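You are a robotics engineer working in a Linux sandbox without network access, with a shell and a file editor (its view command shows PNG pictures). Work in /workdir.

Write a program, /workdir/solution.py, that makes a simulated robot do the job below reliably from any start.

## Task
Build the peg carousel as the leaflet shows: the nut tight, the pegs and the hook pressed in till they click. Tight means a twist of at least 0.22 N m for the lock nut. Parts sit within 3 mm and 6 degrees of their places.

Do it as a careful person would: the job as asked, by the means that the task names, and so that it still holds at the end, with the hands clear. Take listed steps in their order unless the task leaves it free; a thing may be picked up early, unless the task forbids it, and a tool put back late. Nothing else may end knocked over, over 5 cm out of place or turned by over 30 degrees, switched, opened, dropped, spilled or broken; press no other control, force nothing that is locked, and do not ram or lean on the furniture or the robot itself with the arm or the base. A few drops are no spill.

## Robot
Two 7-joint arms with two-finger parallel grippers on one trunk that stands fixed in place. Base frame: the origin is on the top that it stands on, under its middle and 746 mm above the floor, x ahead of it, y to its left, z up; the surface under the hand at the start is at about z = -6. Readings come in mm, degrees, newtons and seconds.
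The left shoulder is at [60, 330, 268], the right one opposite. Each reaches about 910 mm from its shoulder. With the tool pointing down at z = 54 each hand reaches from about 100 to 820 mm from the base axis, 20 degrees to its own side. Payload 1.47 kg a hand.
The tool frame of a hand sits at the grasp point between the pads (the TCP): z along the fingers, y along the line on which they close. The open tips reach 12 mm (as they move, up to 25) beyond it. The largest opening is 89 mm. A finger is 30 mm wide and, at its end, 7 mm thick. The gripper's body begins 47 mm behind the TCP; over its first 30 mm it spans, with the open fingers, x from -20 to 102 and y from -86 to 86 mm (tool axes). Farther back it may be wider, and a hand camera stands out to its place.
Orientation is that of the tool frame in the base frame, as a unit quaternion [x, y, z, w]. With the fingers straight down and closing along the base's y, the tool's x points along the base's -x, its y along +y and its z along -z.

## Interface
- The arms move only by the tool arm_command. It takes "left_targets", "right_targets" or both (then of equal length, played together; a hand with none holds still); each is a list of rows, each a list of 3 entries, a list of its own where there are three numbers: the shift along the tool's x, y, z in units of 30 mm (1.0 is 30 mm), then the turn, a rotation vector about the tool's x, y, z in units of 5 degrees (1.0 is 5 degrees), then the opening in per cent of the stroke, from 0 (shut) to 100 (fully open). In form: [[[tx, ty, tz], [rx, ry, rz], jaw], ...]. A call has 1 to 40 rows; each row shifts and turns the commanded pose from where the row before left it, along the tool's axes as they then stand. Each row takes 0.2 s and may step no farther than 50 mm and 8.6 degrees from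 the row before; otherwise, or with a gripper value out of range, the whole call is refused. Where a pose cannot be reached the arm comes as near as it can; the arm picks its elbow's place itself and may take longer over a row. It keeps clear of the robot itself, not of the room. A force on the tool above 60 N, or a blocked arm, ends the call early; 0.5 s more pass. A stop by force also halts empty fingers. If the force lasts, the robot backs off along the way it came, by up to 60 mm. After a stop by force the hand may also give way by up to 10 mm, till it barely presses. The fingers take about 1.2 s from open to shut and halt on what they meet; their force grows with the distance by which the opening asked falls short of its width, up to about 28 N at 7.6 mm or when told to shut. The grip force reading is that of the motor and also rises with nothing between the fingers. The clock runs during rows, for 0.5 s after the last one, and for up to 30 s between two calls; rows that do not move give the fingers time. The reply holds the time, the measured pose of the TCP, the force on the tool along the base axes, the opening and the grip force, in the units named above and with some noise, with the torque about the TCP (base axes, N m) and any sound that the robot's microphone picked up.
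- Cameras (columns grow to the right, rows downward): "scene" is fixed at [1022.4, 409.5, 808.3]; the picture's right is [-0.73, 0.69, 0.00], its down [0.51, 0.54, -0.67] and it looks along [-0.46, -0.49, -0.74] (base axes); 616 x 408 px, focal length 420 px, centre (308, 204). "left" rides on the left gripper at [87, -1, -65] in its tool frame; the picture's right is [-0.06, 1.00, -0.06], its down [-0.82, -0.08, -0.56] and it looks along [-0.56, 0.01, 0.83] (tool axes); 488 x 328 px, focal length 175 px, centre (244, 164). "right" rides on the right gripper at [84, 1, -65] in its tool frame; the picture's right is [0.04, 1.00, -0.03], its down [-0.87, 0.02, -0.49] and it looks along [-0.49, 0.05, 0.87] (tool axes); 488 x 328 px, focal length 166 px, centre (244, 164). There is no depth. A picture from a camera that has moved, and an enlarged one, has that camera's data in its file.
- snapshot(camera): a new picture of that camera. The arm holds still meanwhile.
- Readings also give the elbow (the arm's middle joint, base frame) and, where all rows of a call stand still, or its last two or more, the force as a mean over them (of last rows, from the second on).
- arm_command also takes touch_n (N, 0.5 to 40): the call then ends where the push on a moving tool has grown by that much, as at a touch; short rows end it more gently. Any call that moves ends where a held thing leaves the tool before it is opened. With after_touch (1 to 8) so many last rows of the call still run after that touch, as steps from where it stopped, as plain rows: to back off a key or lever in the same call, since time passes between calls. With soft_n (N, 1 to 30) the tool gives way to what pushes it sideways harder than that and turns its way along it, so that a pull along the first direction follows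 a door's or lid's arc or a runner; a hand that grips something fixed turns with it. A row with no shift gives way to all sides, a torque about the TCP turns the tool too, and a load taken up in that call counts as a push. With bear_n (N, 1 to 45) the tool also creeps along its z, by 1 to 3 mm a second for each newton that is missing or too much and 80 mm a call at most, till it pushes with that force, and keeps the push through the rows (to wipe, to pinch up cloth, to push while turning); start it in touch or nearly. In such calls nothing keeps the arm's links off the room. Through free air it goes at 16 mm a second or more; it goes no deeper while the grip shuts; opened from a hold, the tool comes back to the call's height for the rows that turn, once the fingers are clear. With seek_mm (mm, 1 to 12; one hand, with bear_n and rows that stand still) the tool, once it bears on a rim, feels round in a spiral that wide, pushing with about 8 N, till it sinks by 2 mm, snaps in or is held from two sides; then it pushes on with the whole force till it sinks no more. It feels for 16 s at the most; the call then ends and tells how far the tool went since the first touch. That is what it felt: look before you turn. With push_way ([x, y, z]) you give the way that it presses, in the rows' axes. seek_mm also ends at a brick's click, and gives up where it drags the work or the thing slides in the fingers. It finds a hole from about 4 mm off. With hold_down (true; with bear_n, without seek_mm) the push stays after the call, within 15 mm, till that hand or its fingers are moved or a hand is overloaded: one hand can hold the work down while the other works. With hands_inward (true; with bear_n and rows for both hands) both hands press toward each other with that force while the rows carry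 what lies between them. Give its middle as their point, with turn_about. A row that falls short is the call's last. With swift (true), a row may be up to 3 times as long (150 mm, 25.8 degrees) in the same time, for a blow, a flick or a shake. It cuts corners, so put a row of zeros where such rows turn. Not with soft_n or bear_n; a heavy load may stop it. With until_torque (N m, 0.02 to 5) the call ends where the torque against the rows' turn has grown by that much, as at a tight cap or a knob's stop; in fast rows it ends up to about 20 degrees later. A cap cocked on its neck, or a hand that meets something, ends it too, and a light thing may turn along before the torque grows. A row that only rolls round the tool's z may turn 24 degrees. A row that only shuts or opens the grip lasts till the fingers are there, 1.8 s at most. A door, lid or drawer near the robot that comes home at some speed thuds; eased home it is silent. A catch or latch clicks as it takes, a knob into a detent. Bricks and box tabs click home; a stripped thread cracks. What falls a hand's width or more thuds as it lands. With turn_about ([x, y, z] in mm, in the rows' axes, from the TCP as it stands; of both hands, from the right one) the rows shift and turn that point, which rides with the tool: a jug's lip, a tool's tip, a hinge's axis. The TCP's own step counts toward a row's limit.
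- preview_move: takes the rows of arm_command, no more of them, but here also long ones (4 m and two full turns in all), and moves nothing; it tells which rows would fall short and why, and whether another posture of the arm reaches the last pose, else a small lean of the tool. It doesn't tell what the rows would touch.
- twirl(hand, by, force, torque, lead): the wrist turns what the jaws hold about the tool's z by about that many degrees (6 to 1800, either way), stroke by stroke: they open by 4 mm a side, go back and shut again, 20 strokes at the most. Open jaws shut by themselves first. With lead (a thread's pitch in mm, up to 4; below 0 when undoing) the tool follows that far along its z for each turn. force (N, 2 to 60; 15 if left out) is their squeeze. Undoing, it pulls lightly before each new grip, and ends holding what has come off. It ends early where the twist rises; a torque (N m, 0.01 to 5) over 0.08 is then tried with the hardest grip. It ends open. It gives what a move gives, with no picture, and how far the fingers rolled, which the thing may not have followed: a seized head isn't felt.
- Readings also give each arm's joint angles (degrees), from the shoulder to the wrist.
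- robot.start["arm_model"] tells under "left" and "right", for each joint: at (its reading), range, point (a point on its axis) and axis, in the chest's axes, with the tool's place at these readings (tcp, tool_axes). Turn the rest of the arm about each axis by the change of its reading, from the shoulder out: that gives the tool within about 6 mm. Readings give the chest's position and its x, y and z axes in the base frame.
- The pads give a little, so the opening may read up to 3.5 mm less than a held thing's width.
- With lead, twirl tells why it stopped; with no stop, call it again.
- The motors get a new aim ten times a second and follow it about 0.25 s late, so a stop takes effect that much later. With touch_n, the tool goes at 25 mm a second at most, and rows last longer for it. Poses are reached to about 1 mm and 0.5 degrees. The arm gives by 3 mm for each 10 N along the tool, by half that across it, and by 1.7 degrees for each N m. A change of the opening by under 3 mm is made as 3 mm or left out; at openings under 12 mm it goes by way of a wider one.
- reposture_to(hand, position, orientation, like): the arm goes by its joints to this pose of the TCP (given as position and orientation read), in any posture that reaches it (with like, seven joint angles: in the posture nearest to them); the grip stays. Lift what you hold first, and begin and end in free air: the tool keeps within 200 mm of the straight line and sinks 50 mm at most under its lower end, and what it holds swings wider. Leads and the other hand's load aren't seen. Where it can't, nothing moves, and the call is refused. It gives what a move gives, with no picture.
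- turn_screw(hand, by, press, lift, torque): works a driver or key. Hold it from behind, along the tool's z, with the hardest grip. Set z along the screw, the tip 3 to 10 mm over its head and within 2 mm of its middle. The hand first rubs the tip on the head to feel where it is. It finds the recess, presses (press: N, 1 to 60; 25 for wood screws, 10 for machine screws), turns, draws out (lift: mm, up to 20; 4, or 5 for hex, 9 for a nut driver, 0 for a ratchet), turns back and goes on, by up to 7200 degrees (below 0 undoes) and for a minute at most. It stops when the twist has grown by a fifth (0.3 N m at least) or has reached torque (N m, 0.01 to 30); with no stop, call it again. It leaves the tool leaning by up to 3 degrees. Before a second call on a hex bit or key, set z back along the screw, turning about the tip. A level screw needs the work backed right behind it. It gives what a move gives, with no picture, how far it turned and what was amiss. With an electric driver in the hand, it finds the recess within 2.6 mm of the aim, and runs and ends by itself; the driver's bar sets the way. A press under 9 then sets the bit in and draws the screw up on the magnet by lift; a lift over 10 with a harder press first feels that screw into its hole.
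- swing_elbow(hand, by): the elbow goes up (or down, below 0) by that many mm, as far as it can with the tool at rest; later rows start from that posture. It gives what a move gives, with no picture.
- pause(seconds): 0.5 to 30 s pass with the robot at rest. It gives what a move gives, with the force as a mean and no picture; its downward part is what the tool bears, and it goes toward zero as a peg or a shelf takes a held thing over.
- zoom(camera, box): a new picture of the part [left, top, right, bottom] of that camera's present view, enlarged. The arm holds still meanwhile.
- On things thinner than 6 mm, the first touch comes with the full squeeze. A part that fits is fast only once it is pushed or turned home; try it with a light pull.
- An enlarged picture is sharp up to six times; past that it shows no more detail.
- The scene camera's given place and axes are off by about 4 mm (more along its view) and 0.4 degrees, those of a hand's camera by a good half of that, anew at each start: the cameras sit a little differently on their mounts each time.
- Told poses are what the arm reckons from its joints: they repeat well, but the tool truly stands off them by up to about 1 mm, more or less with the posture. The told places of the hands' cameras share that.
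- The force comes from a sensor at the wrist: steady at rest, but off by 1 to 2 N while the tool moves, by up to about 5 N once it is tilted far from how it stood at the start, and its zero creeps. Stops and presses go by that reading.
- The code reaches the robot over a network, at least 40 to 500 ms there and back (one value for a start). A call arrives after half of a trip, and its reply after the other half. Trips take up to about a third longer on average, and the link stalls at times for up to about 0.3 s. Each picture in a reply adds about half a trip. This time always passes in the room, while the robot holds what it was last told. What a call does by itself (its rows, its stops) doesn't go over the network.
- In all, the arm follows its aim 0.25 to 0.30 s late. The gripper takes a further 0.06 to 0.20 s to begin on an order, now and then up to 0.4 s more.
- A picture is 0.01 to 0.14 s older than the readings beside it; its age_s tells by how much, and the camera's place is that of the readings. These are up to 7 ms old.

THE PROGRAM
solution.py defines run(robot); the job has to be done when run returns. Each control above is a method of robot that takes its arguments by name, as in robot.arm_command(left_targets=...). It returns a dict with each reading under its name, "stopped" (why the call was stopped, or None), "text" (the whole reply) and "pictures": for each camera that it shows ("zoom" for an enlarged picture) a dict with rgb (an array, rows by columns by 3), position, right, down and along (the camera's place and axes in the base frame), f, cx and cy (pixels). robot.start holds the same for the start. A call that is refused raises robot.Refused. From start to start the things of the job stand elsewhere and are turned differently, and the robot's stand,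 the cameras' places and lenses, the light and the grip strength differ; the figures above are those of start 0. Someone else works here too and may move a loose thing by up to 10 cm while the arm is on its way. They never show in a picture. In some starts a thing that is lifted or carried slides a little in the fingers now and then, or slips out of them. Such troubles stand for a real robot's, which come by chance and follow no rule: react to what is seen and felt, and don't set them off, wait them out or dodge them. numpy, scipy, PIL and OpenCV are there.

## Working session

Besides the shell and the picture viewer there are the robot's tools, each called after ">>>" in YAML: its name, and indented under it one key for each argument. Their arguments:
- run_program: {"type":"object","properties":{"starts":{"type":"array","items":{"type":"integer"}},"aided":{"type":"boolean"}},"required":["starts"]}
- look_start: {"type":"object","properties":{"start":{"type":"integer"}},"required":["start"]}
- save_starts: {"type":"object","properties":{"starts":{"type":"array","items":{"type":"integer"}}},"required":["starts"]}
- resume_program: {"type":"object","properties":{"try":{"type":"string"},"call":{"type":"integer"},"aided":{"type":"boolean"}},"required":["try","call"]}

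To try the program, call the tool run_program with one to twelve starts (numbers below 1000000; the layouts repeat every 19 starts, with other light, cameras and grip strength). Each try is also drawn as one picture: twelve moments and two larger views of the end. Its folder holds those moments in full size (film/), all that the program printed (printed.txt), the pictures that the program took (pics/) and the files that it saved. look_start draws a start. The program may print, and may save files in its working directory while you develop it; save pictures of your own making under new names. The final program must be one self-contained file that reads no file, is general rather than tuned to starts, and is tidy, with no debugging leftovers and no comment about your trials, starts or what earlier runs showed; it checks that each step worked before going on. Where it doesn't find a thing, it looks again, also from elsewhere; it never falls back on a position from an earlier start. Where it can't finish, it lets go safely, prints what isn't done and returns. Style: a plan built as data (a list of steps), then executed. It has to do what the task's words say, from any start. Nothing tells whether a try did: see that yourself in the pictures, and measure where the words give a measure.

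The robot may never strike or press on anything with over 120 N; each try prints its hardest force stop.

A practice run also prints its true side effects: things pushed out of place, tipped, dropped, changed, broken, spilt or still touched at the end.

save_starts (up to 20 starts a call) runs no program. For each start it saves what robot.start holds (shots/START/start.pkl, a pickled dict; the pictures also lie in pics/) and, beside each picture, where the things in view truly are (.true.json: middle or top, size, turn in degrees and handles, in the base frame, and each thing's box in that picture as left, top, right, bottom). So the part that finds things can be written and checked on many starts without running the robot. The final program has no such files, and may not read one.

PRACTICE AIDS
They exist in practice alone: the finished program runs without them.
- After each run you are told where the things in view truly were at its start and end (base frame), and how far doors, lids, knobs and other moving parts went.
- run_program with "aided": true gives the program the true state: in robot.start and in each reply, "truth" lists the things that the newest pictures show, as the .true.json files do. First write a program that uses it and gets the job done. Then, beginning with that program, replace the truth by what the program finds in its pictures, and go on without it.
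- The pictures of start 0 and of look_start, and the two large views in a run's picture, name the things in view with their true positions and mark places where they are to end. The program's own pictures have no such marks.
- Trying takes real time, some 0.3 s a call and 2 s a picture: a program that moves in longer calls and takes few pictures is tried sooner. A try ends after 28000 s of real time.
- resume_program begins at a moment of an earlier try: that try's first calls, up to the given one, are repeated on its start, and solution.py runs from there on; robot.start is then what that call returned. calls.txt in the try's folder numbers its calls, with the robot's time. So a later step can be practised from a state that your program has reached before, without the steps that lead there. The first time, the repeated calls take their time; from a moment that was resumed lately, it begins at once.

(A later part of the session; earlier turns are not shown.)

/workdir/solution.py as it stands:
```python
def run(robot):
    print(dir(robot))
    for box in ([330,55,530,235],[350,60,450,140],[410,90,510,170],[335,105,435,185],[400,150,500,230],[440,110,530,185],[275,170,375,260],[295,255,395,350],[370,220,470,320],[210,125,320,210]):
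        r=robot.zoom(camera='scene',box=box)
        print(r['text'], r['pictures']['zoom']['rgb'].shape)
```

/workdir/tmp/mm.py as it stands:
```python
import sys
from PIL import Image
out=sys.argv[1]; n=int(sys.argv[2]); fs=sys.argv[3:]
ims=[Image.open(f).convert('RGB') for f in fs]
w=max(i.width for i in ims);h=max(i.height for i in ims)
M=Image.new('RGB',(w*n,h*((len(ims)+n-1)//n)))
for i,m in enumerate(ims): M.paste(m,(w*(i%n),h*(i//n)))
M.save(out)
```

View /workdir/tmp/a.png

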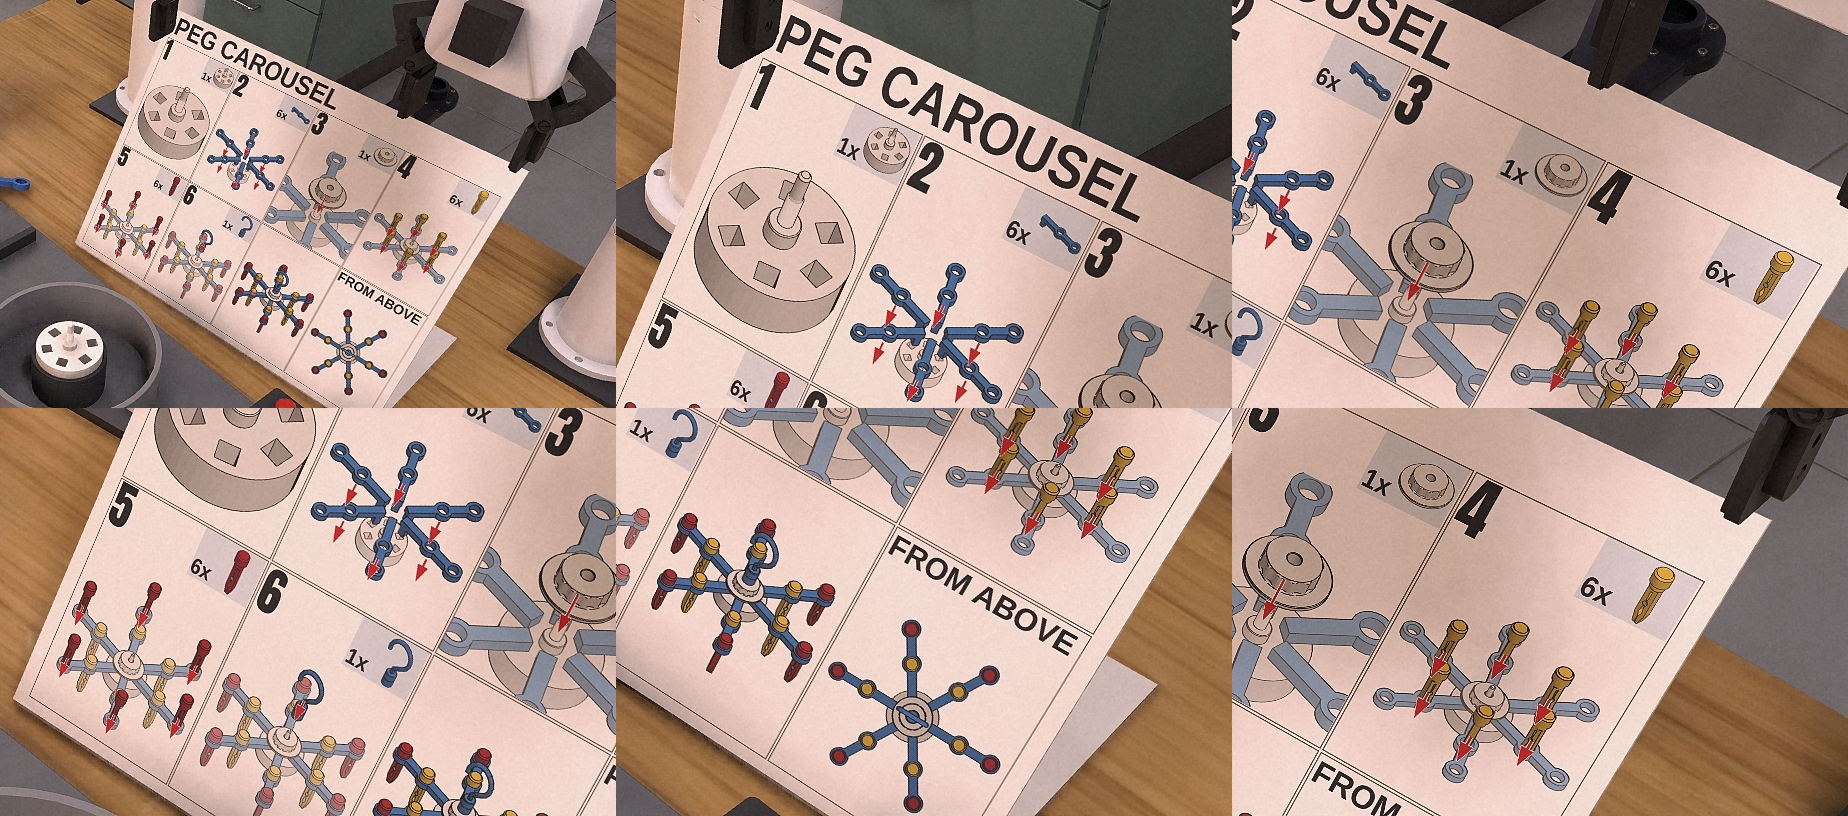

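View /workdir/tmp/b.png

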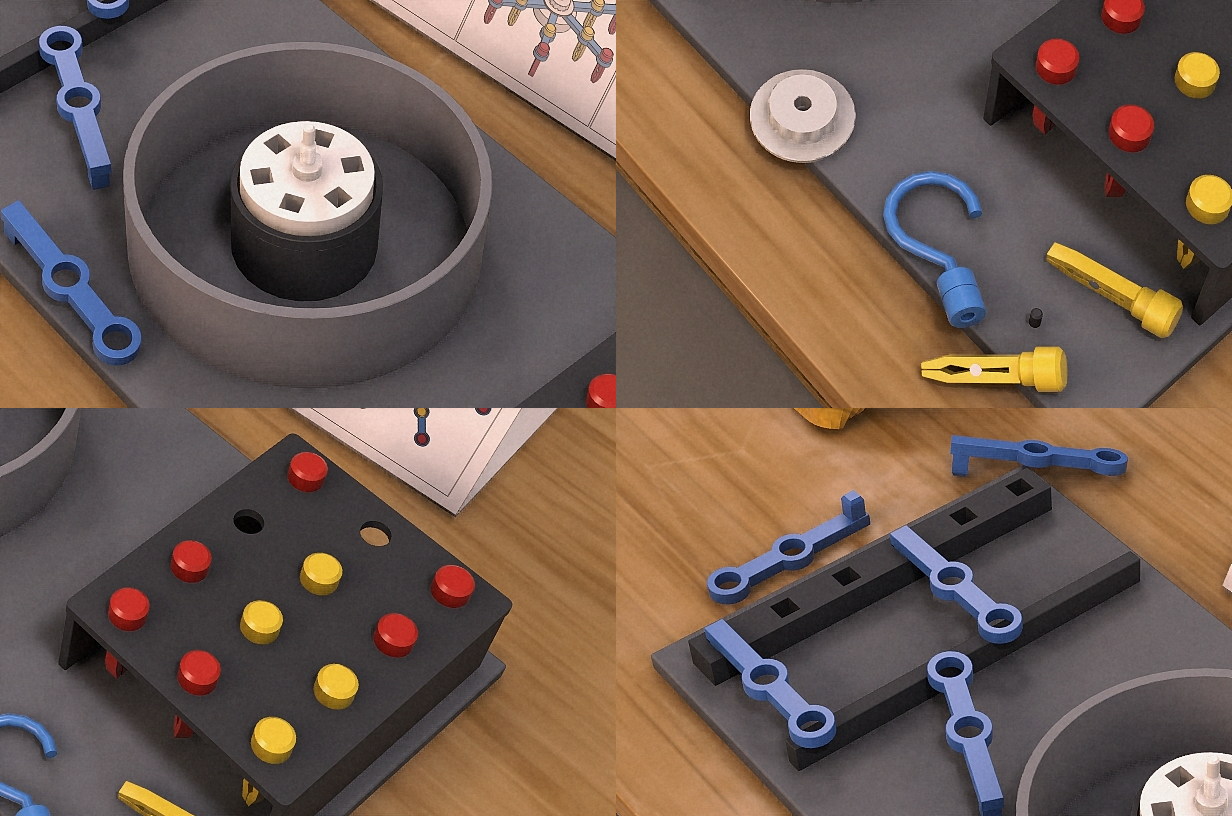

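```bash
cd /workdir; cat > tmp/dist.py <<'E'
import json,glob,pickle
for s in range(19):
    T={}
    for c in ('scene','left','right'):
        for t in json.load(open(f'shots/{s}/pics/000_{c}.true.json'))['things']:
            T[(t['name'],tuple(t['centre']))]=t
    d=pickle.load(open(f'shots/{s}/start.pkl','rb'))
    print('start',s,d['left_position'],d['right_position'])
    a=[t for t in T.values() if 'arm' in t['name']]
    print('  arms', ' '.join('(%d,%d,%d y%d t%d)'%(*t['centre'],t['yaw'],t['tilt']) for t in a))
    a=[t for t in T.values() if 'peg' in t['name']]
    print('  pegs',len(a),'z',[t['centre'][2] for t in a if t['tilt']<10][0], ' '.join('(%d,%d,%d y%d t%d)'%(*t['centre'],t['yaw'],t['tilt']) for t in a if t['tilt']>=10))
    o=[t for t in T.values() if 'peg' not in t['name'] and 'arm' not in t['name']]
    if o: print('  other',o)
E
python3 tmp/dist.py
```

```text
start 0 [341.1, 192.3, 361.3] [359.8, -154.8, 332.1]
  arms (629,-293,20 y86 t0) (657,-101,11 y84 t8) (572,-192,19 y-118 t2) (503,-284,20 y86 t0) (374,-357,0 y136 t17) (538,-400,5 y-3 t180)
  pegs 10 z 45.0 (704,224,8 y49 t71) (635,237,14 y-80 t85)
start 1 [356.9, 161.3, 347.5] [433.6, -329.5, 357.2]
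  arms (586,-306,19 y86 t20) (686,-115,1 y109 t2) (544,-245,17 y81 t0) (503,-238,17 y81 t0) (555,-136,7 y17 t8) (420,-225,17 y81 t0)
  pegs 10 z 41.0 (669,217,10 y2 t85) (768,278,-2 y-178 t83) (499,168,10 y177 t85) (465,314,5 y-167 t71) (695,273,10 y83 t85)
start 2 [475.7, 426.8, 315.9] [461.4, -36.0, 346.8]
  arms (563,-134,25 y-98 t3) (516,-100,25 y77 t0) (475,-91,25 y77 t0) (457,9,16 y-20 t8) (393,-72,25 y77 t0) (352,-63,25 y77 t0)
  pegs 10 z 50.0 (644,336,19 y-134 t85) (449,493,18 y77 t83) (635,406,19 y-151 t85) (592,309,19 y163 t85)
start 3 [424.8, 185.6, 306.2] [351.9, -172.1, 379.0]
  arms (637,-277,20 y98 t0) (563,-226,19 y-98 t3) (459,-207,10 y175 t8) (512,-294,20 y98 t0) (470,-299,20 y98 t0) (453,-393,5 y-164 t15)
  pegs 10 z 44.0 (613,172,8 y14 t71) (522,261,13 y-89 t85) (554,170,13 y-132 t85) (527,210,13 y178 t85) (455,101,13 y-2 t85)
start 4 [422.7, 189.3, 294.6] [364.2, -143.7, 319.9]
  arms (645,-307,17 y-99 t3) (583,-292,18 y97 t0) (541,-297,18 y97 t0) (623,-115,8 y100 t8) (459,-204,8 y-174 t8) (416,-311,18 y97 t0)
  pegs 10 z 42.0 (590,192,11 y-98 t85) (539,195,11 y-154 t85) (575,153,11 y-81 t85) (404,91,11 y-169 t85)
start 5 [364.5, 142.9, 343.3] [355.0, -164.8, 348.5]
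  arms (640,-295,19 y94 t0) (598,-298,19 y94 t0) (511,-303,9 y157 t8) (686,-382,-2 y21 t13) (617,-188,9 y-150 t8) (380,-349,4 y90 t180)
  pegs 10 z 43.0 (569,242,12 y30 t85) (574,181,12 y-168 t85)
start 6 [381.1, 90.7, 345.8] [389.1, -251.0, 323.7]
  arms (552,-434,18 y68 t90) (505,-371,20 y75 t0) (508,-249,10 y163 t8) (299,-432,5 y-1 t180) (415,-418,19 y3 t7) (398,-205,10 y98 t8)
  pegs 10 z 44.0 (659,69,13 y-124 t85) (569,30,13 y165 t85) (600,117,13 y112 t85)
start 7 [303.7, 246.9, 397.8] [510.3, -2.4, 318.6]
  arms (701,-79,5 y134 t17) (699,-239,9 y165 t147) (600,-139,19 y99 t0) (558,-145,19 y99 t0) (532,-28,10 y30 t8) (449,-210,4 y-99 t15)
  pegs 10 z 44.0 
start 8 [361.6, 150.7, 378.6] [368.7, -131.6, 330.5]
  arms (608,-309,26 y-103 t3) (566,-280,26 y85 t0) (525,-276,26 y85 t0) (483,-272,26 y85 t0) (468,-163,16 y-9 t8) (407,-249,26 y67 t0)
  pegs 10 z 51.0 (417,216,19 y-88 t85) (643,170,19 y134 t85) (633,212,19 y11 t85)
start 9 [418.8, 196.2, 291.0] [434.8, -156.1, 297.2]
  arms (673,-251,4 y-86 t180) (605,-104,9 y110 t8) (523,-236,19 y91 t0) (481,-236,19 y91 t0) (416,-123,9 y-38 t8) (363,-293,10 y-114 t99)
  pegs 10 z 44.0 (577,177,12 y-84 t85) (564,226,12 y-104 t85) (634,221,7 y-57 t72) (564,295,12 y-170 t85)
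start 10 [498.1, 252.3, 315.3] [382.0, -87.4, 324.3]
  arms (568,-237,24 y79 t0) (527,-229,24 y79 t0) (486,-221,24 y79 t0) (444,-213,24 y79 t0) (403,-205,24 y79 t0) (362,-198,24 y79 t0)
  pegs 10 z 49.0 (634,298,17 y-98 t85) (437,202,17 y140 t85) (651,222,17 y14 t85)
start 11 [387.5, 57.7, 330.8] [375.4, -270.1, 318.8]
  arms (537,-374,26 y57 t4) (520,-520,4 y-7 t8) (481,-362,26 y76 t3) (635,-207,10 y42 t15) (383,-421,26 y77 t0) (337,-354,25 y59 t3)
  pegs 10 z 50.0 (417,94,14 y-131 t99) (692,105,19 y-13 t84)
start 12 [368.2, 133.1, 323.1] [364.9, -142.3, 343.5]
  arms (566,-296,22 y81 t0) (525,-290,22 y81 t0) (592,-192,9 y-13 t13) (442,-277,22 y81 t0) (401,-270,22 y81 t0) (359,-263,22 y81 t0)
  pegs 10 z 47.0 (621,252,16 y-179 t85) (615,210,16 y-15 t85) (647,158,16 y-91 t85) (403,272,10 y-177 t71) (396,153,15 y-171 t84)
start 13 [315.4, 231.8, 397.9] [383.1, -84.7, 362.4]
  arms (666,-208,10 y116 t90) (576,-152,20 y101 t0) (524,-141,20 y106 t2) (622,-6,4 y125 t2) (490,-247,17 y86 t13) (411,-183,20 y101 t0)
  pegs 10 z 45.0 (480,395,14 y34 t85) (539,291,14 y-155 t85) (494,310,14 y-179 t85)
start 14 [477.0, 445.0, 358.6] [390.2, 30.5, 299.5]
  arms (640,50,5 y26 t13) (622,-79,17 y104 t0) (708,-114,8 y-22 t25) (541,-99,17 y104 t0) (464,-209,1 y21 t2) (449,-74,17 y46 t0)
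  pegs 10 z 42.0 (372,276,10 y-177 t85) (530,418,10 y162 t85) (559,327,10 y4 t85)
start 15 [412.9, 338.2, 375.0] [384.1, -77.4, 307.2]
  arms (676,-147,21 y-92 t2) (609,-140,22 y118 t0) (647,-37,9 y43 t15) (540,-177,22 y105 t0) (485,-171,21 y92 t2) (459,-236,22 y107 t0)
  pegs 10 z 47.0 (547,296,15 y-87 t85) (529,252,15 y161 t85)
start 16 [375.2, 112.7, 388.0] [353.4, -169.0, 380.2]
  arms (550,-342,22 y85 t0) (508,-338,22 y85 t0) (466,-334,22 y85 t0) (507,-448,8 y23 t90) (400,-221,12 y-32 t8) (340,-322,22 y85 t0)
  pegs 10 z 46.0 (600,110,15 y-118 t85) (623,174,15 y98 t85) (525,63,15 y-9 t85)
start 17 [347.0, 181.9, 378.3] [363.6, -146.5, 334.4]
  arms (610,-273,21 y88 t0) (568,-272,21 y88 t0) (494,-203,16 y98 t14) (633,-163,6 y27 t17) (438,-257,20 y138 t3) (391,-320,21 y77 t18)
  pegs 10 z 45.0 (599,173,14 y-120 t85) (397,147,14 y-75 t85)
start 18 [362.3, 148.2, 385.3] [369.6, -129.3, 353.1]
  arms (649,-289,26 y91 t0) (676,-139,10 y-165 t2) (578,-239,26 y-114 t3) (469,-195,16 y170 t8) (481,-293,26 y91 t0) (439,-294,26 y91 t0)
  pegs 10 z 50.0 (604,216,19 y123 t83) (600,252,19 y-108 t85) (366,126,7 y-5 t83)
```

View /workdir/runs/003_start0/film.png

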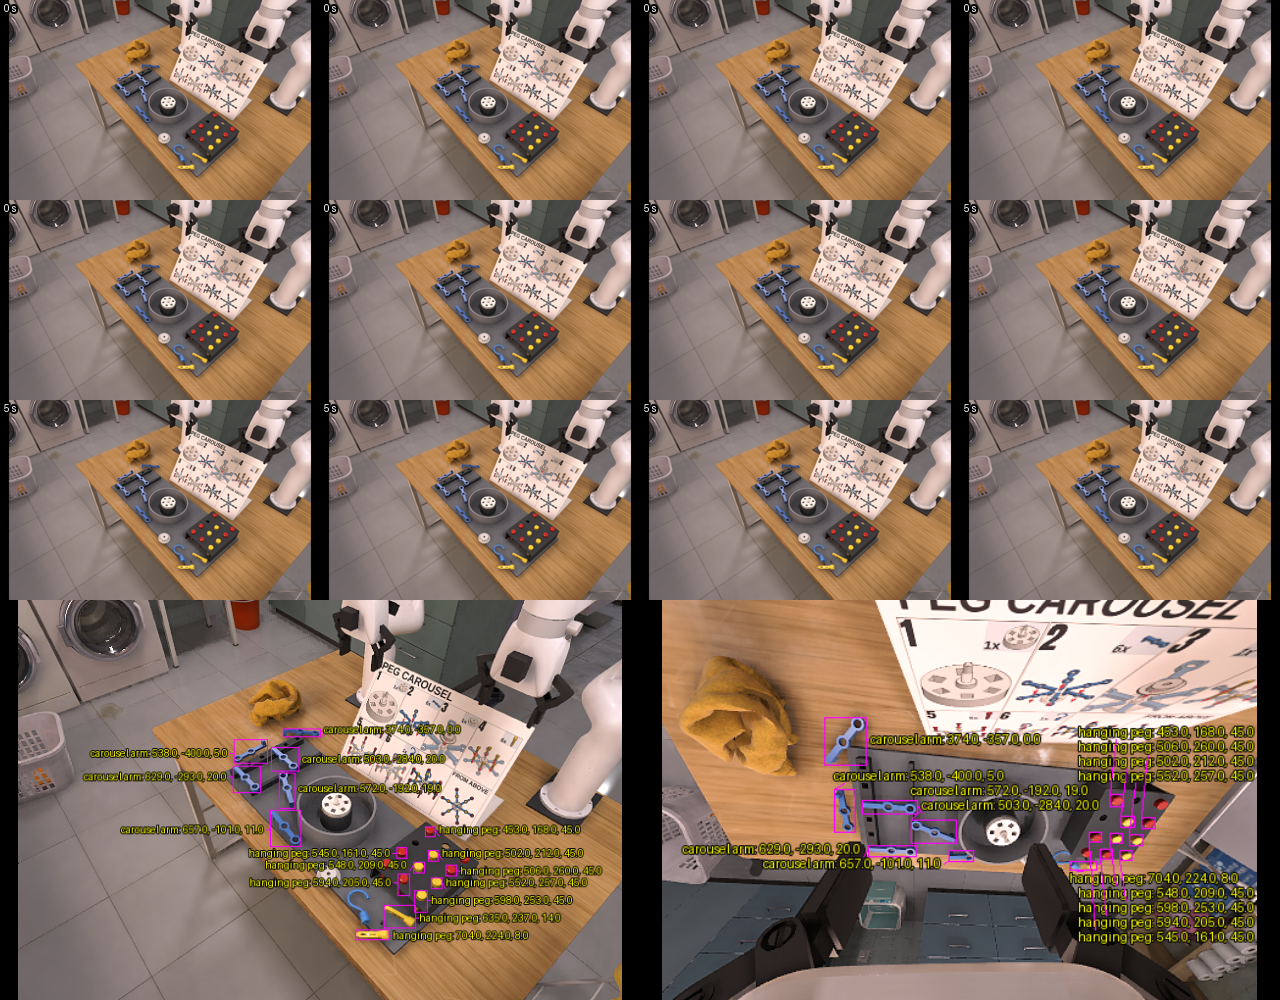

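>>> save_starts:
  starts: [19,20,21,22,23,24,25,26,27,28,29,30,31,32,33,34,35,36,37,38]

```text
shots/19: start.pkl, pics/000_scene.true.json, pics/000_right.true.json, pics/000_left.true.json
shots/20: start.pkl, pics/000_scene.true.json, pics/000_right.true.json, pics/000_left.true.json
shots/21: start.pkl, pics/000_scene.true.json, pics/000_right.true.json, pics/000_left.true.json
shots/22: start.pkl, pics/000_scene.true.json, pics/000_right.true.json, pics/000_left.true.json
shots/23: start.pkl, pics/000_scene.true.json, pics/000_right.true.json, pics/000_left.true.json
shots/24: start.pkl, pics/000_scene.true.json, pics/000_right.true.json, pics/000_left.true.json
shots/25: start.pkl, pics/000_scene.true.json, pics/000_right.true.json, pics/000_left.true.json
shots/26: start.pkl, pics/000_scene.true.json, pics/000_right.true.json, pics/000_left.true.json
shots/27: start.pkl, pics/000_scene.true.json, pics/000_right.true.json, pics/000_left.true.json
shots/28: start.pkl, pics/000_scene.true.json, pics/000_right.true.json, pics/000_left.true.json
shots/29: start.pkl, pics/000_scene.true.json, pics/000_right.true.json, pics/000_left.true.json
shots/30: start.pkl, pics/000_scene.true.json, pics/000_right.true.json, pics/000_left.true.json
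shots/31: start.pkl, pics/000_scene.true.json, pics/000_right.true.json, pics/000_left.true.json
shots/32: start.pkl, pics/000_scene.true.json, pics/000_right.true.json, pics/000_left.true.json
shots/33: start.pkl, pics/000_scene.true.json, pics/000_right.true.json, pics/000_left.true.json
shots/34: start.pkl, pics/000_scene.true.json, pics/000_right.true.json, pics/000_left.true.json
shots/35: start.pkl, pics/000_scene.true.json, pics/000_right.true.json, pics/000_left.true.json
shots/36: start.pkl, pics/000_scene.true.json, pics/000_right.true.json, pics/000_left.true.json
shots/37: start.pkl, pics/000_scene.true.json, pics/000_right.true.json, pics/000_left.true.json
shots/38: start.pkl, pics/000_scene.true.json, pics/000_right.true.json, pics/000_left.true.json
```

```bash
cd /workdir; mkdir -p dev; cat > dev/base0.py <<'E'
import numpy as np, time, pickle
from scipy.spatial.transform import Rotation as Rot
def rz(a): return Rot.from_euler('z',a,degrees=True).as_matrix()
def ry(a): return Rot.from_euler('y',a,degrees=True).as_matrix()
def rx(a): return Rot.from_euler('x',a,degrees=True).as_matrix()
DOWN=np.diag([-1.,1,-1])
class Bot:
    def __init__(s,robot):
        s.r=robot; s.last=robot.start; s.jaw={'left':100,'right':100}
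    def pose(s,h):
        return np.array(s.last[h+'_position']),Rot.from_quat(s.last[h+'_orientation']).as_matrix()
    def rows(s,h,p1,R1,step=40,jaw=None):
        p,R=s.pose(h)
        if R1 is None: R1=R
        p1=np.array(p1,float)
        rv=Rot.from_matrix(R.T@R1).as_rotvec()
        n=max(1,int(np.ceil(np.linalg.norm(p1-p)/step)),int(np.ceil(np.degrees(np.linalg.norm(rv))/8)))
        out=[]
        for i in range(n):
            Ri=R@Rot.from_rotvec(rv*i/n).as_matrix()
            out.append([(Ri.T@(p1-p)/n/30).tolist(),(np.degrees(rv)/n/5).tolist(),s.jaw[h]])
        return out
    def go(s,h,p1,R1=None,step=40,jaw=None,still=0,**kw):
        if jaw is not None: s.jaw[h]=jaw
        rows=s.rows(h,p1,R1,step)+[[[0,0,0],[0,0,0],s.jaw[h]]]*still
        for i in range(0,len(rows),40):
            s.last=s.r.arm_command(**{h+'_targets':rows[i:i+40]},**kw)
            if s.last['stopped']: break
        s.show(h,'go '+str(np.round(p1,1)))
        return s.last
    def grip(s,h,jaw):
        s.jaw[h]=jaw
        s.last=s.r.arm_command(**{h+'_targets':[[[0,0,0],[0,0,0],jaw]]})
        s.show(h,'grip %s'%jaw)
    def show(s,h,t):
        l=s.last
        print(t,'t',l['time'],l[h+'_position'],'F',l[h+'_contact_force'],'w',l[h+'_gripper_width'],l[h+'_gripper_force'],l['stopped'],l.get('sound'))
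    def zoom_at(s,cam,P,k):
        if cam=='scene': c=s.r.start['pictures']['scene'] if 'scene' in s.r.start['pictures'] else s.scene()
        else: c=s.r.snapshot(camera=cam)['pictures'][cam]
        d=np.array(P)-c['position']; z=d@c['along']
        u=c['cx']+c['f']*(d@c['right'])/z; v=c['cy']+c['f']*(d@c['down'])/z
        H,W=c['rgb'].shape[:2]
        u=np.clip(u,W/2/k,W-W/2/k); v=np.clip(v,H/2/k,H-H/2/k)
        r=s.r.zoom(camera=cam,box=[float(x) for x in (u-W/2/k,v-H/2/k,u+W/2/k,v+H/2/k)])
        return r
    def scene(s):
        if not hasattr(s,'sc'): s.sc=s.r.snapshot(camera='scene')['pictures']['scene']
        return s.sc
E
cat dev/base0.py > solution.py; cat >> solution.py <<'E'
def run(robot):
    b=Bot(robot)
    t=time.time()
    r=b.go('left',[450,350,300],DOWN)
    print(r['text']); print(r.keys(), r['pictures'].keys(), time.time()-t)
    r=robot.preview_move(right_targets=b.rows('right',[520,-30,200],rz(60)@DOWN))
    print(r)
    r=robot.preview_move(right_targets=b.rows('right',[520,-30,200],rz(-60)@DOWN))
    print(r)
    r=robot.preview_move(right_targets=b.rows('right',[1020,-30,200],DOWN,step=400))
    print(r)
    t=time.time()
    r=b.go('right',[590,-30,150],DOWN)
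    print(r['right_joint angles'],time.time()-t); t=time.time()
    r=robot.snapshot(camera='right'); print(r.keys(), r['text'], time.time()-t); t=time.time()
    r=b.zoom_at('right',[525,-30,55],4); print(r['text'],time.time()-t)
    r=b.go('right',[560,-30,150],DOWN@ry(30))
    print(r['right_joint angles'])
    r=b.zoom_at('right',[525,-30,55],4)
    r=b.go('right',[540,-284,110],DOWN@ry(30))
    r=b.zoom_at('right',[503,-284,20],4)
    r=b.go('right',[580,-400,110],DOWN@ry(30))
    r=b.zoom_at('right',[538,-400,5],3)
    r=b.go('left',[700,230,130],DOWN@ry(30))
    r=b.zoom_at('left',[670,210,5],3)
    r=b.go('left',[650,230,330],DOWN)
    for a in (0,-30,-65,-110,-155):
        r=b.go('left',[650,230,330],rz(a)@DOWN)
        print(r['left_joint angles'])
        b.zoom_at('scene',[650,230,400],2)
E
sed -i 's/range(19)/range(int(__import__("sys").argv[1]),int(__import__("sys").argv[2]))/' tmp/dist.py; python3 tmp/dist.py 19 39
```

```text
start 19 [367.7, 134.8, 372.3] [367.8, -133.7, 393.9]
  arms (629,-293,20 y86 t0) (657,-102,11 y84 t8) (572,-192,19 y-118 t2) (503,-284,20 y86 t0) (371,-362,-1 y147 t13) (536,-398,6 y-2 t90)
  pegs 10 z 45.0 (707,224,8 y49 t71) (635,233,14 y-80 t85)
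start 20 [409.3, 215.1, 322.8] [434.2, -330.7, 322.2]
  arms (586,-306,19 y86 t20) (686,-115,1 y109 t2) (544,-245,17 y81 t0) (503,-238,17 y81 t0) (555,-136,7 y16 t8) (420,-225,17 y81 t0)
  pegs 10 z 41.0 (671,217,10 y2 t85) (787,282,-2 y-23 t86) (498,168,10 y177 t85) (430,310,-2 y3 t83) (695,274,10 y83 t85)
start 21 [433.9, 470.6, 309.4] [462.4, 19.7, 297.4]
  arms (563,-134,25 y-98 t3) (516,-101,25 y77 t0) (475,-91,25 y77 t0) (457,9,16 y-20 t8) (393,-73,25 y77 t0) (352,-63,25 y77 t0)
  pegs 10 z 50.0 (645,337,19 y-134 t85) (450,492,18 y77 t84) (635,406,19 y-151 t85) (594,308,19 y163 t85)
start 22 [418.4, 198.4, 362.7] [363.2, -145.4, 337.6]
  arms (637,-276,20 y98 t0) (563,-225,19 y-98 t3) (460,-207,10 y175 t8) (512,-293,20 y98 t0) (470,-299,20 y98 t0) (453,-393,5 y-164 t15)
  pegs 10 z 44.0 (612,173,8 y7 t71) (521,261,13 y-89 t85) (553,171,13 y159 t86) (527,210,13 y178 t85) (455,102,13 y-2 t85)
start 23 [444.7, 127.3, 289.6] [442.6, -217.0, 324.9]
  arms (645,-308,17 y-99 t3) (583,-292,18 y96 t0) (541,-297,18 y96 t0) (623,-115,8 y100 t8) (459,-205,8 y-174 t8) (416,-311,18 y96 t0)
  pegs 10 z 42.0 (590,192,11 y-98 t85) (539,194,11 y-154 t85) (575,153,11 y-81 t85) (404,91,11 y-169 t85)
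start 24 [365.4, 141.7, 372.6] [364.8, -142.3, 309.0]
  arms (640,-295,19 y94 t0) (598,-298,19 y94 t0) (511,-303,9 y157 t8) (684,-384,-2 y20 t14) (617,-188,9 y-150 t8) (383,-347,4 y84 t180)
  pegs 10 z 43.0 (569,242,12 y30 t85) (574,181,12 y-168 t85)
start 25 [528.1, 83.8, 345.4] [397.1, -237.8, 294.3]
  arms (552,-433,18 y70 t90) (505,-371,20 y75 t0) (508,-249,10 y163 t8) (300,-436,5 y1 t180) (415,-418,19 y3 t7) (398,-205,10 y98 t8)
  pegs 10 z 44.0 (659,68,13 y-124 t85) (568,31,13 y165 t85) (600,117,13 y112 t85)
start 26 [369.3, 338.9, 332.9] [461.8, -28.4, 291.4]
  arms (696,-81,12 y131 t47) (705,-232,4 y178 t180) (600,-139,19 y99 t0) (558,-145,19 y99 t0) (532,-28,10 y30 t8) (449,-211,4 y-100 t15)
  pegs 10 z 44.0 
start 27 [427.1, 178.0, 303.6] [354.9, -165.3, 367.4]
  arms (608,-309,26 y-103 t3) (567,-280,26 y85 t0) (525,-276,26 y85 t0) (483,-272,26 y85 t0) (468,-163,16 y-9 t8) (407,-249,26 y67 t0)
  pegs 10 z 51.0 (417,216,19 y-88 t85) (643,171,19 y134 t85) (633,213,19 y11 t85)
start 28 [393.5, 242.0, 293.2] [368.1, -135.3, 309.7]
  arms (669,-251,4 y-93 t180) (605,-104,9 y110 t8) (523,-236,19 y91 t0) (481,-237,19 y91 t0) (416,-123,9 y-38 t8) (360,-294,10 y-118 t97)
  pegs 10 z 44.0 (577,176,12 y-84 t85) (564,226,12 y-104 t85) (635,222,7 y-54 t71) (564,295,12 y-170 t85)
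start 29 [385.5, 255.9, 307.1] [379.2, -97.3, 401.2]
  arms (568,-237,24 y79 t0) (527,-229,24 y79 t0) (485,-221,24 y79 t0) (444,-213,24 y79 t0) (403,-206,24 y79 t0) (362,-198,24 y79 t0)
  pegs 10 z 49.0 (634,298,17 y-99 t85) (437,202,17 y139 t85) (651,222,17 y13 t85)
start 30 [377.5, 103.6, 313.4] [395.2, -294.0, 318.7]
  arms (537,-374,26 y57 t4) (519,-518,4 y-5 t8) (481,-362,26 y76 t3) (635,-207,10 y42 t15) (383,-421,26 y77 t0) (337,-353,25 y59 t3)
  pegs 10 z 50.0 (398,89,8 y11 t87) (692,107,19 y68 t85)
start 31 [405.1, 223.8, 322.3] [377.4, -104.7, 309.1]
  arms (566,-296,22 y81 t0) (525,-290,22 y81 t0) (593,-193,9 y-12 t13) (442,-277,22 y81 t0) (401,-270,22 y81 t0) (359,-263,22 y81 t0)
  pegs 10 z 47.0 (623,252,16 y-179 t85) (613,210,16 y-15 t85) (647,159,16 y-91 t85) (403,272,10 y-177 t71) (396,153,15 y-170 t84)
start 32 [335.5, 201.4, 383.1] [389.5, -44.1, 316.2]
  arms (684,-199,5 y118 t180) (576,-152,20 y101 t0) (524,-141,20 y106 t2) (622,-6,4 y125 t2) (490,-247,17 y87 t13) (411,-183,20 y101 t0)
  pegs 10 z 45.0 (480,395,14 y34 t85) (539,291,14 y-155 t85) (494,310,14 y-179 t85)
start 33 [414.6, 496.1, 351.6] [502.7, 15.3, 321.1]
  arms (640,50,5 y26 t13) (622,-79,17 y104 t0) (708,-114,8 y-22 t25) (541,-99,17 y104 t0) (464,-209,1 y21 t2) (449,-74,17 y46 t0)
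  pegs 10 z 42.0 (372,276,10 y-177 t85) (530,418,10 y162 t85) (559,327,10 y4 t85)
start 34 [346.5, 306.9, 344.1] [386.9, -60.5, 349.7]
  arms (676,-147,21 y-92 t2) (609,-140,22 y118 t0) (647,-37,8 y42 t15) (540,-177,22 y105 t0) (485,-171,21 y92 t2) (459,-236,22 y107 t0)
  pegs 10 z 47.0 (548,294,15 y-114 t85) (529,252,15 y161 t85)
start 35 [378.0, 101.3, 301.8] [338.6, -197.3, 363.7]
  arms (550,-342,22 y85 t0) (508,-338,22 y85 t0) (466,-334,22 y85 t0) (514,-458,7 y16 t180) (400,-221,12 y-32 t8) (341,-322,22 y85 t0)
  pegs 10 z 46.0 (600,111,15 y-118 t85) (623,175,15 y98 t85) (525,63,15 y-9 t85)
start 36 [400.8, 231.6, 320.8] [377.3, -104.5, 296.7]
  arms (610,-273,21 y88 t0) (568,-271,21 y88 t0) (494,-203,16 y98 t14) (633,-162,6 y24 t17) (439,-257,20 y138 t3) (391,-320,21 y77 t18)
  pegs 10 z 45.0 (565,222,14 y-73 t85) (600,175,14 y-120 t85) (396,147,14 y-75 t85)
start 37 [375.0, 114.1, 344.7] [363.3, -146.8, 372.3]
  arms (649,-289,26 y91 t0) (676,-139,10 y-165 t2) (578,-239,26 y-114 t3) (469,-195,16 y170 t8) (481,-293,26 y91 t0) (439,-294,26 y91 t0)
  pegs 10 z 50.0 (604,217,19 y123 t83) (601,252,19 y-108 t85) (365,128,7 y-4 t83)
start 38 [349.7, 176.1, 379.0] [364.1, -143.9, 391.4]
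  arms (629,-293,20 y86 t0) (657,-101,11 y84 t8) (572,-192,19 y-118 t2) (503,-284,20 y86 t0) (371,-360,-1 y145 t14) (537,-401,5 y0 t180)
  pegs 10 z 45.0 (705,224,8 y49 t71) (635,236,14 y-80 t85)
```

>>> run_program:
  starts: [0]
  aided: true

```text
start 0: the program ran to its end; ended at 31 s after 31 calls; force stops 0; side effects: none; picture: runs/005_start0/film.png
truly, at the start (base frame, mm): carousel arm middle [629.0, -293.0, 20.0], turned 86.0 degrees; carousel arm middle [657.0, -101.0, 11.0], turned 84.0 degrees; carousel arm middle [572.0, -192.0, 19.0], turned -118.0 degrees; carousel arm middle [503.0, -284.0, 20.0], turned 86.0 degrees; carousel arm middle [374.0, -357.0, 0.0], turned 136.0 degrees; carousel arm middle [538.0, -400.0, 5.0], turned -3.0 degrees; hanging peg middle [704.0, 224.0, 8.0], turned 49.0 degrees; hanging peg middle [548.0, 209.0, 45.0], turned 79.0 degrees; hanging peg middle [635.0, 237.0, 14.0], turned -80.0 degrees; hanging peg middle [552.0, 257.0, 45.0], turned 139.0 degrees; hanging peg middle [598.0, 253.0, 45.0], turned 70.0 degrees; hanging peg middle [502.0, 212.0, 45.0], turned 84.0 degrees; hanging peg middle [506.0, 260.0, 45.0], turned -81.0 degrees; hanging peg middle [453.0, 168.0, 45.0], turned 89.0 degrees; hanging peg middle [594.0, 205.0, 45.0], turned 45.0 degrees; hanging peg middle [545.0, 161.0, 45.0], turned -171.0 degrees
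truly, at the end (base frame, mm): carousel arm middle [629.0, -293.0, 20.0], turned 86.0 degrees; carousel arm middle [657.0, -101.0, 11.0], turned 84.0 degrees; carousel arm middle [572.0, -192.0, 19.0], turned -118.0 degrees; carousel arm middle [503.0, -284.0, 20.0], turned 86.0 degrees; carousel arm middle [374.0, -357.0, 0.0], turned 136.0 degrees; carousel arm middle [538.0, -400.0, 5.0], turned -3.0 degrees; hanging peg middle [704.0, 224.0, 8.0], turned 49.0 degrees; hanging peg middle [548.0, 209.0, 45.0], turned 79.0 degrees; hanging peg middle [635.0, 237.0, 14.0], turned -80.0 degrees; hanging peg middle [552.0, 257.0, 45.0], turned 139.0 degrees; hanging peg middle [598.0, 253.0, 45.0], turned 70.0 degrees; hanging peg middle [502.0, 212.0, 45.0], turned 84.0 degrees; hanging peg middle [506.0, 260.0, 45.0], turned -81.0 degrees; hanging peg middle [453.0, 168.0, 45.0], turned 89.0 degrees; hanging peg middle [594.0, 205.0, 45.0], turned 45.0 degrees; hanging peg middle [545.0, 161.0, 45.0], turned -171.0 degrees
aw': -80.0, 'tilt': 85, 'foot_top_z': [1.0, 26.0]}, {'name': 'hanging peg', 'centre': [552.0, 257.0, 45.0], 'size': [20.0, 20.0, 66.0], 'yaw': 139.0, 'tilt': 0, 'foot_top_z': [12.0, 78.0]}, {'name': 'hanging peg', 'centre': [598.0, 253.0, 45.0], 'size': [20.0, 20.0, 66.0], 'yaw': 70.0, 'tilt': 0, 'foot_top_z': [12.0, 78.0]}, {'name': 'hanging peg', 'centre': [502.0, 212.0, 45.0], 'size': [20.0, 20.0, 66.0], 'yaw': 84.0, 'tilt': 0, 'foot_top_z': [12.0, 78.0]}, {'name': 'hanging peg', 'centre': [506.0, 260.0, 45.0], 'size': [20.0, 20.0, 66.0], 'yaw': -81.0, 'tilt': 0, 'foot_top_z': [12.0, 78.0]}, {'name': 'hanging peg', 'centre': [453.0, 168.0, 45.0], 'size': [20.0, 20.0, 66.0], 'yaw': 89.0, 'tilt': 0, 'foot_top_z': [12.0, 78.0]}, {'name': 'hanging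 peg', 'centre': [594.0, 205.0, 45.0], 'size': [20.0, 20.0, 66.0], 'yaw': 45.0, 'tilt': 0, 'foot_top_z': [12.0, 78.0]}, {'name': 'hanging peg', 'centre': [545.0, 161.0, 45.0], 'size': [20.0, 20.0, 66.0], 'yaw': -171.0, 'tilt': 0, 'foot_top_z': [12.0, 78.0]}], 'pictures': {}}
go [590 -30 150] t 6.3 [590.5, -29.2, 151.3] F [0.0, 0.4, -0.2] w 88.8 0.0 None None
[52.1, 34.3, -29.5, 86.9, 18.1, 63.6, -161.4] 2.6537976264953613
dict_keys(['stopped', 'text', 'taken', 'truth', 'pictures']) taken 0.823742151260376
4.00 times; it has an f, cx and cy of its own 1.3625178337097168
go [560 -30 150] t 9.5 [559.6, -30.0, 150.0] F [0.6, -0.1, -1.5] w 88.8 0.1 None None
[33.1, 57.2, -19.1, 44.6, 26.4, 108.2, -159.3]
go [ 540 -284  110] t 13.4 [540.6, -285.0, 109.1] F [0.7, 0.2, -1.0] w 88.8 0.1 None None
go [ 580 -400  110] t 15.9 [579.8, -399.3, 109.8] F [0.1, 0.5, -0.8] w 88.8 0.2 None None
go [700 230 130] t 20.2 [652.9, 252.3, 160.3] F [0.0, -0.5, 0.2] w 88.8 0.1 None None
go [650 230 330] t 23.0 [650.0, 231.9, 330.5] F [0.6, 0.0, -0.2] w 88.8 0.0 None None
go [650 230 330] t 24.2 [649.9, 229.8, 329.4] F [0.3, -0.4, -0.4] w 88.8 0.0 None None
[150.1, -49.0, -98.7, 61.5, -49.6, 102.2, -147.1]
go [650 230 330] t 26.3 [650.5, 230.0, 331.1] F [0.8, -0.3, 0.3] w 88.8 0.0 None None
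[150.5, -52.6, -92.9, 60.0, -55.4, 105.7, -175.6]
go [650 230 330] t 28.0 [650.0, 229.8, 330.9] F [0.8, 0.0, -0.2] w 88.8 0.0 None None
[155.4, -71.3, -61.5, 58.9, -87.3, 123.5, -175.3]
go [650 230 330] t 29.4 [650.1, 230.1, 330.7] F [0.4, -0.2, -0.4] w 88.8 0.2 None None
[155.4, -71.3, -61.7, 58.8, -87.3, 123.6, -175.3]
go [650 230 330] t 30.9 [650.1, 230.2, 330.7] F [0.4, -0.1, -0.5] w 88.8 0.1 None None
[155.4, -71.3, -61.7, 58.8, -87.3, 123.6, -175.3]
```

```bash
cd /workdir; cut -c1-600 runs/005_start0/printed.txt | head -32; ls runs/005_start0/pics | grep png | tr '\n' ' '; cd runs/005_start0/pics; python3 ../../../tmp/mm.py ../../../tmp/a.png 3 $(ls *right.png | sed -n 2p) $(ls *zoom.png | head -5);  python3 ../../../tmp/mm.py ../../../tmp/b.png 3 $(ls *zoom.png | sed -n 6,8p)
```

```text
go [450 350 300] t 2.0 [449.8, 351.3, 300.0] F [0.0, -0.8, -0.3] w 88.8 0.1 None None
time: 2.0
left_position: [449.8, 351.3, 300.0]
left_orientation: [-0.001, 1.0, -0.001, 0.001]
left_contact_force: [0.0, -0.8, -0.3]
left_torque: [0.12, 0.01, -0.01]
left_gripper_width: 88.8
left_gripper_force: 0.1
left_joint angles: [46.3, -24.2, -41.3, 122.2, -16.1, 76.9, -168.5]
left_elbow: [26.8, 415.0, 552.0]
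right_position: [359.8, -154.7, 332.1]
right_orientation: [-0.001, 1.0, -0.001, 0.001]
right_contact_force: [-0.1, 0.1, 0.1]
right_torque: [-0.01, -0.01, 0.0]
right_gripper_width: 88.8
right_gripper_force: 0.0
right_joint angles: [61.5, -28.7, -23.8, 124.2, -11.4, 82.5, -138.4]
right_elbow: [31.8, -426.9, 548.1]
left joints allow a turn about the tool's z of: [50.0, -360.0]
chest position: [0.1, 0.1, 267.9]
chest axes: [[1.0, 0.0, 0.0], [0.0, 1.0, 0.0], [0.0, 0.0, 1.0]]
dict_keys(['stopped', 'text', 'time', 'left_position', 'left_orientation', 'left_contact_force', 'left_torque', 'left_gripper_width', 'left_gripper_force', 'left_joint angles', 'left_elbow', 'right_position', 'right_orientation', 'right_contact_force', 'right_torque', 'right_gripper_width', 'right_gripper_force', 'right_joint angles', 'right_elbow', "left joints allow a turn about the tool's z of", 'chest position', 'chest axes', 'truth', 'pictures']) dict_keys([]) 1.6554489135742188
{'stopped': None, 'text': 'every row is in reach', 'every row is in reach': '', 'truth': [{'name': 'carousel arm', 'centre': [629.0, -293.0, 20.0], 'size': [111.0, 25.0, 23.0], 'yaw': 86.0, 'tilt': 0, 'foot_top_z': [9.0, 32.0]}, {'name': 'carousel arm', 'centre': [657.0, -101.0, 11.0], 'size': [111.0, 25.0, 23.0], 'yaw': 84.0, 'tilt': 8, 'foot_top_z': [-9.0, 30.0]}, {'name': 'carousel arm', 'centre': [572.0, -192.0, 19.0], 'size': [111.0, 25.0, 23.0], 'yaw': -118.0, 'tilt': 2, 'foot_top_z': [6.0, 32.0]}, {'name': 'carousel arm', 'centre': [503.0, -284.0, 20.0], 'size': [111.0, 25.0, 23.0], 'ya
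{'stopped': None, 'text': 'every row is in reach', 'every row is in reach': '', 'truth': [{'name': 'carousel arm', 'centre': [629.0, -293.0, 20.0], 'size': [111.0, 25.0, 23.0], 'yaw': 86.0, 'tilt': 0, 'foot_top_z': [9.0, 32.0]}, {'name': 'carousel arm', 'centre': [657.0, -101.0, 11.0], 'size': [111.0, 25.0, 23.0], 'yaw': 84.0, 'tilt': 8, 'foot_top_z': [-9.0, 30.0]}, {'name': 'carousel arm', 'centre': [572.0, -192.0, 19.0], 'size': [111.0, 25.0, 23.0], 'yaw': -118.0, 'tilt': 2, 'foot_top_z': [6.0, 32.0]}, {'name': 'carousel arm', 'centre': [503.0, -284.0, 20.0], 'size': [111.0, 25.0, 23.0], 'ya
{'stopped': None, 'text': 'right hand would fall short: row 2 (row 2: the arm is stretched; short by 338.0 mm and 0.0 degrees; no clear posture reaches the last pose from here)', 'right hand would fall short': 'row 2 (row 2: the arm is stretched; short by 338.0 mm and 0.0 degrees; no clear posture reaches the last pose from here)', 'truth': [{'name': 'carousel arm', 'centre': [629.0, -293.0, 20.0], 'size': [111.0, 25.0, 23.0], 'yaw': 86.0, 'tilt': 0, 'foot_top_z': [9.0, 32.0]}, {'name': 'carousel arm', 'centre': [657.0, -101.0, 11.0], 'size': [111.0, 25.0, 23.0], 'yaw': 84.0, 'tilt': 8, 'foot_
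go [590 -30 150] t 6.3 [590.5, -29.2, 151.3] F [0.0, 0.4, -0.2] w 88.8 0.0 None None
[52.1, 34.3, -29.5, 86.9, 18.1, 63.6, -161.4] 2.6537976264953613
dict_keys(['stopped', 'text', 'taken', 'truth', 'pictures']) taken 0.823742151260376
4.00 times; it has an f, cx and cy of its own 1.3625178337097168
go [560 -30 150] t 9.5 [559.6, -30.0, 150.0] F [0.6, -0.1, -1.5] w 88.8 0.1 None None
[33.1, 57.2, -19.1, 44.6, 26.4, 108.2, -159.3]
go [ 540 -284  110] t 13.4 [540.6, -285.0, 109.1] F [0.7, 0.2, -1.0] w 88.8 0.1 None None
000_left.png 000_right.png 000_scene.png 007_right.png 008_right.png 009_zoom.png 011_right.png 012_zoom.png 015_right.png 016_zoom.png 018_right.png 019_zoom.png 022_left.png 023_zoom.png 026_zoom.png 029_zoom.png 031_zoom.png 033_zoom.png 035_zoom.png 
```

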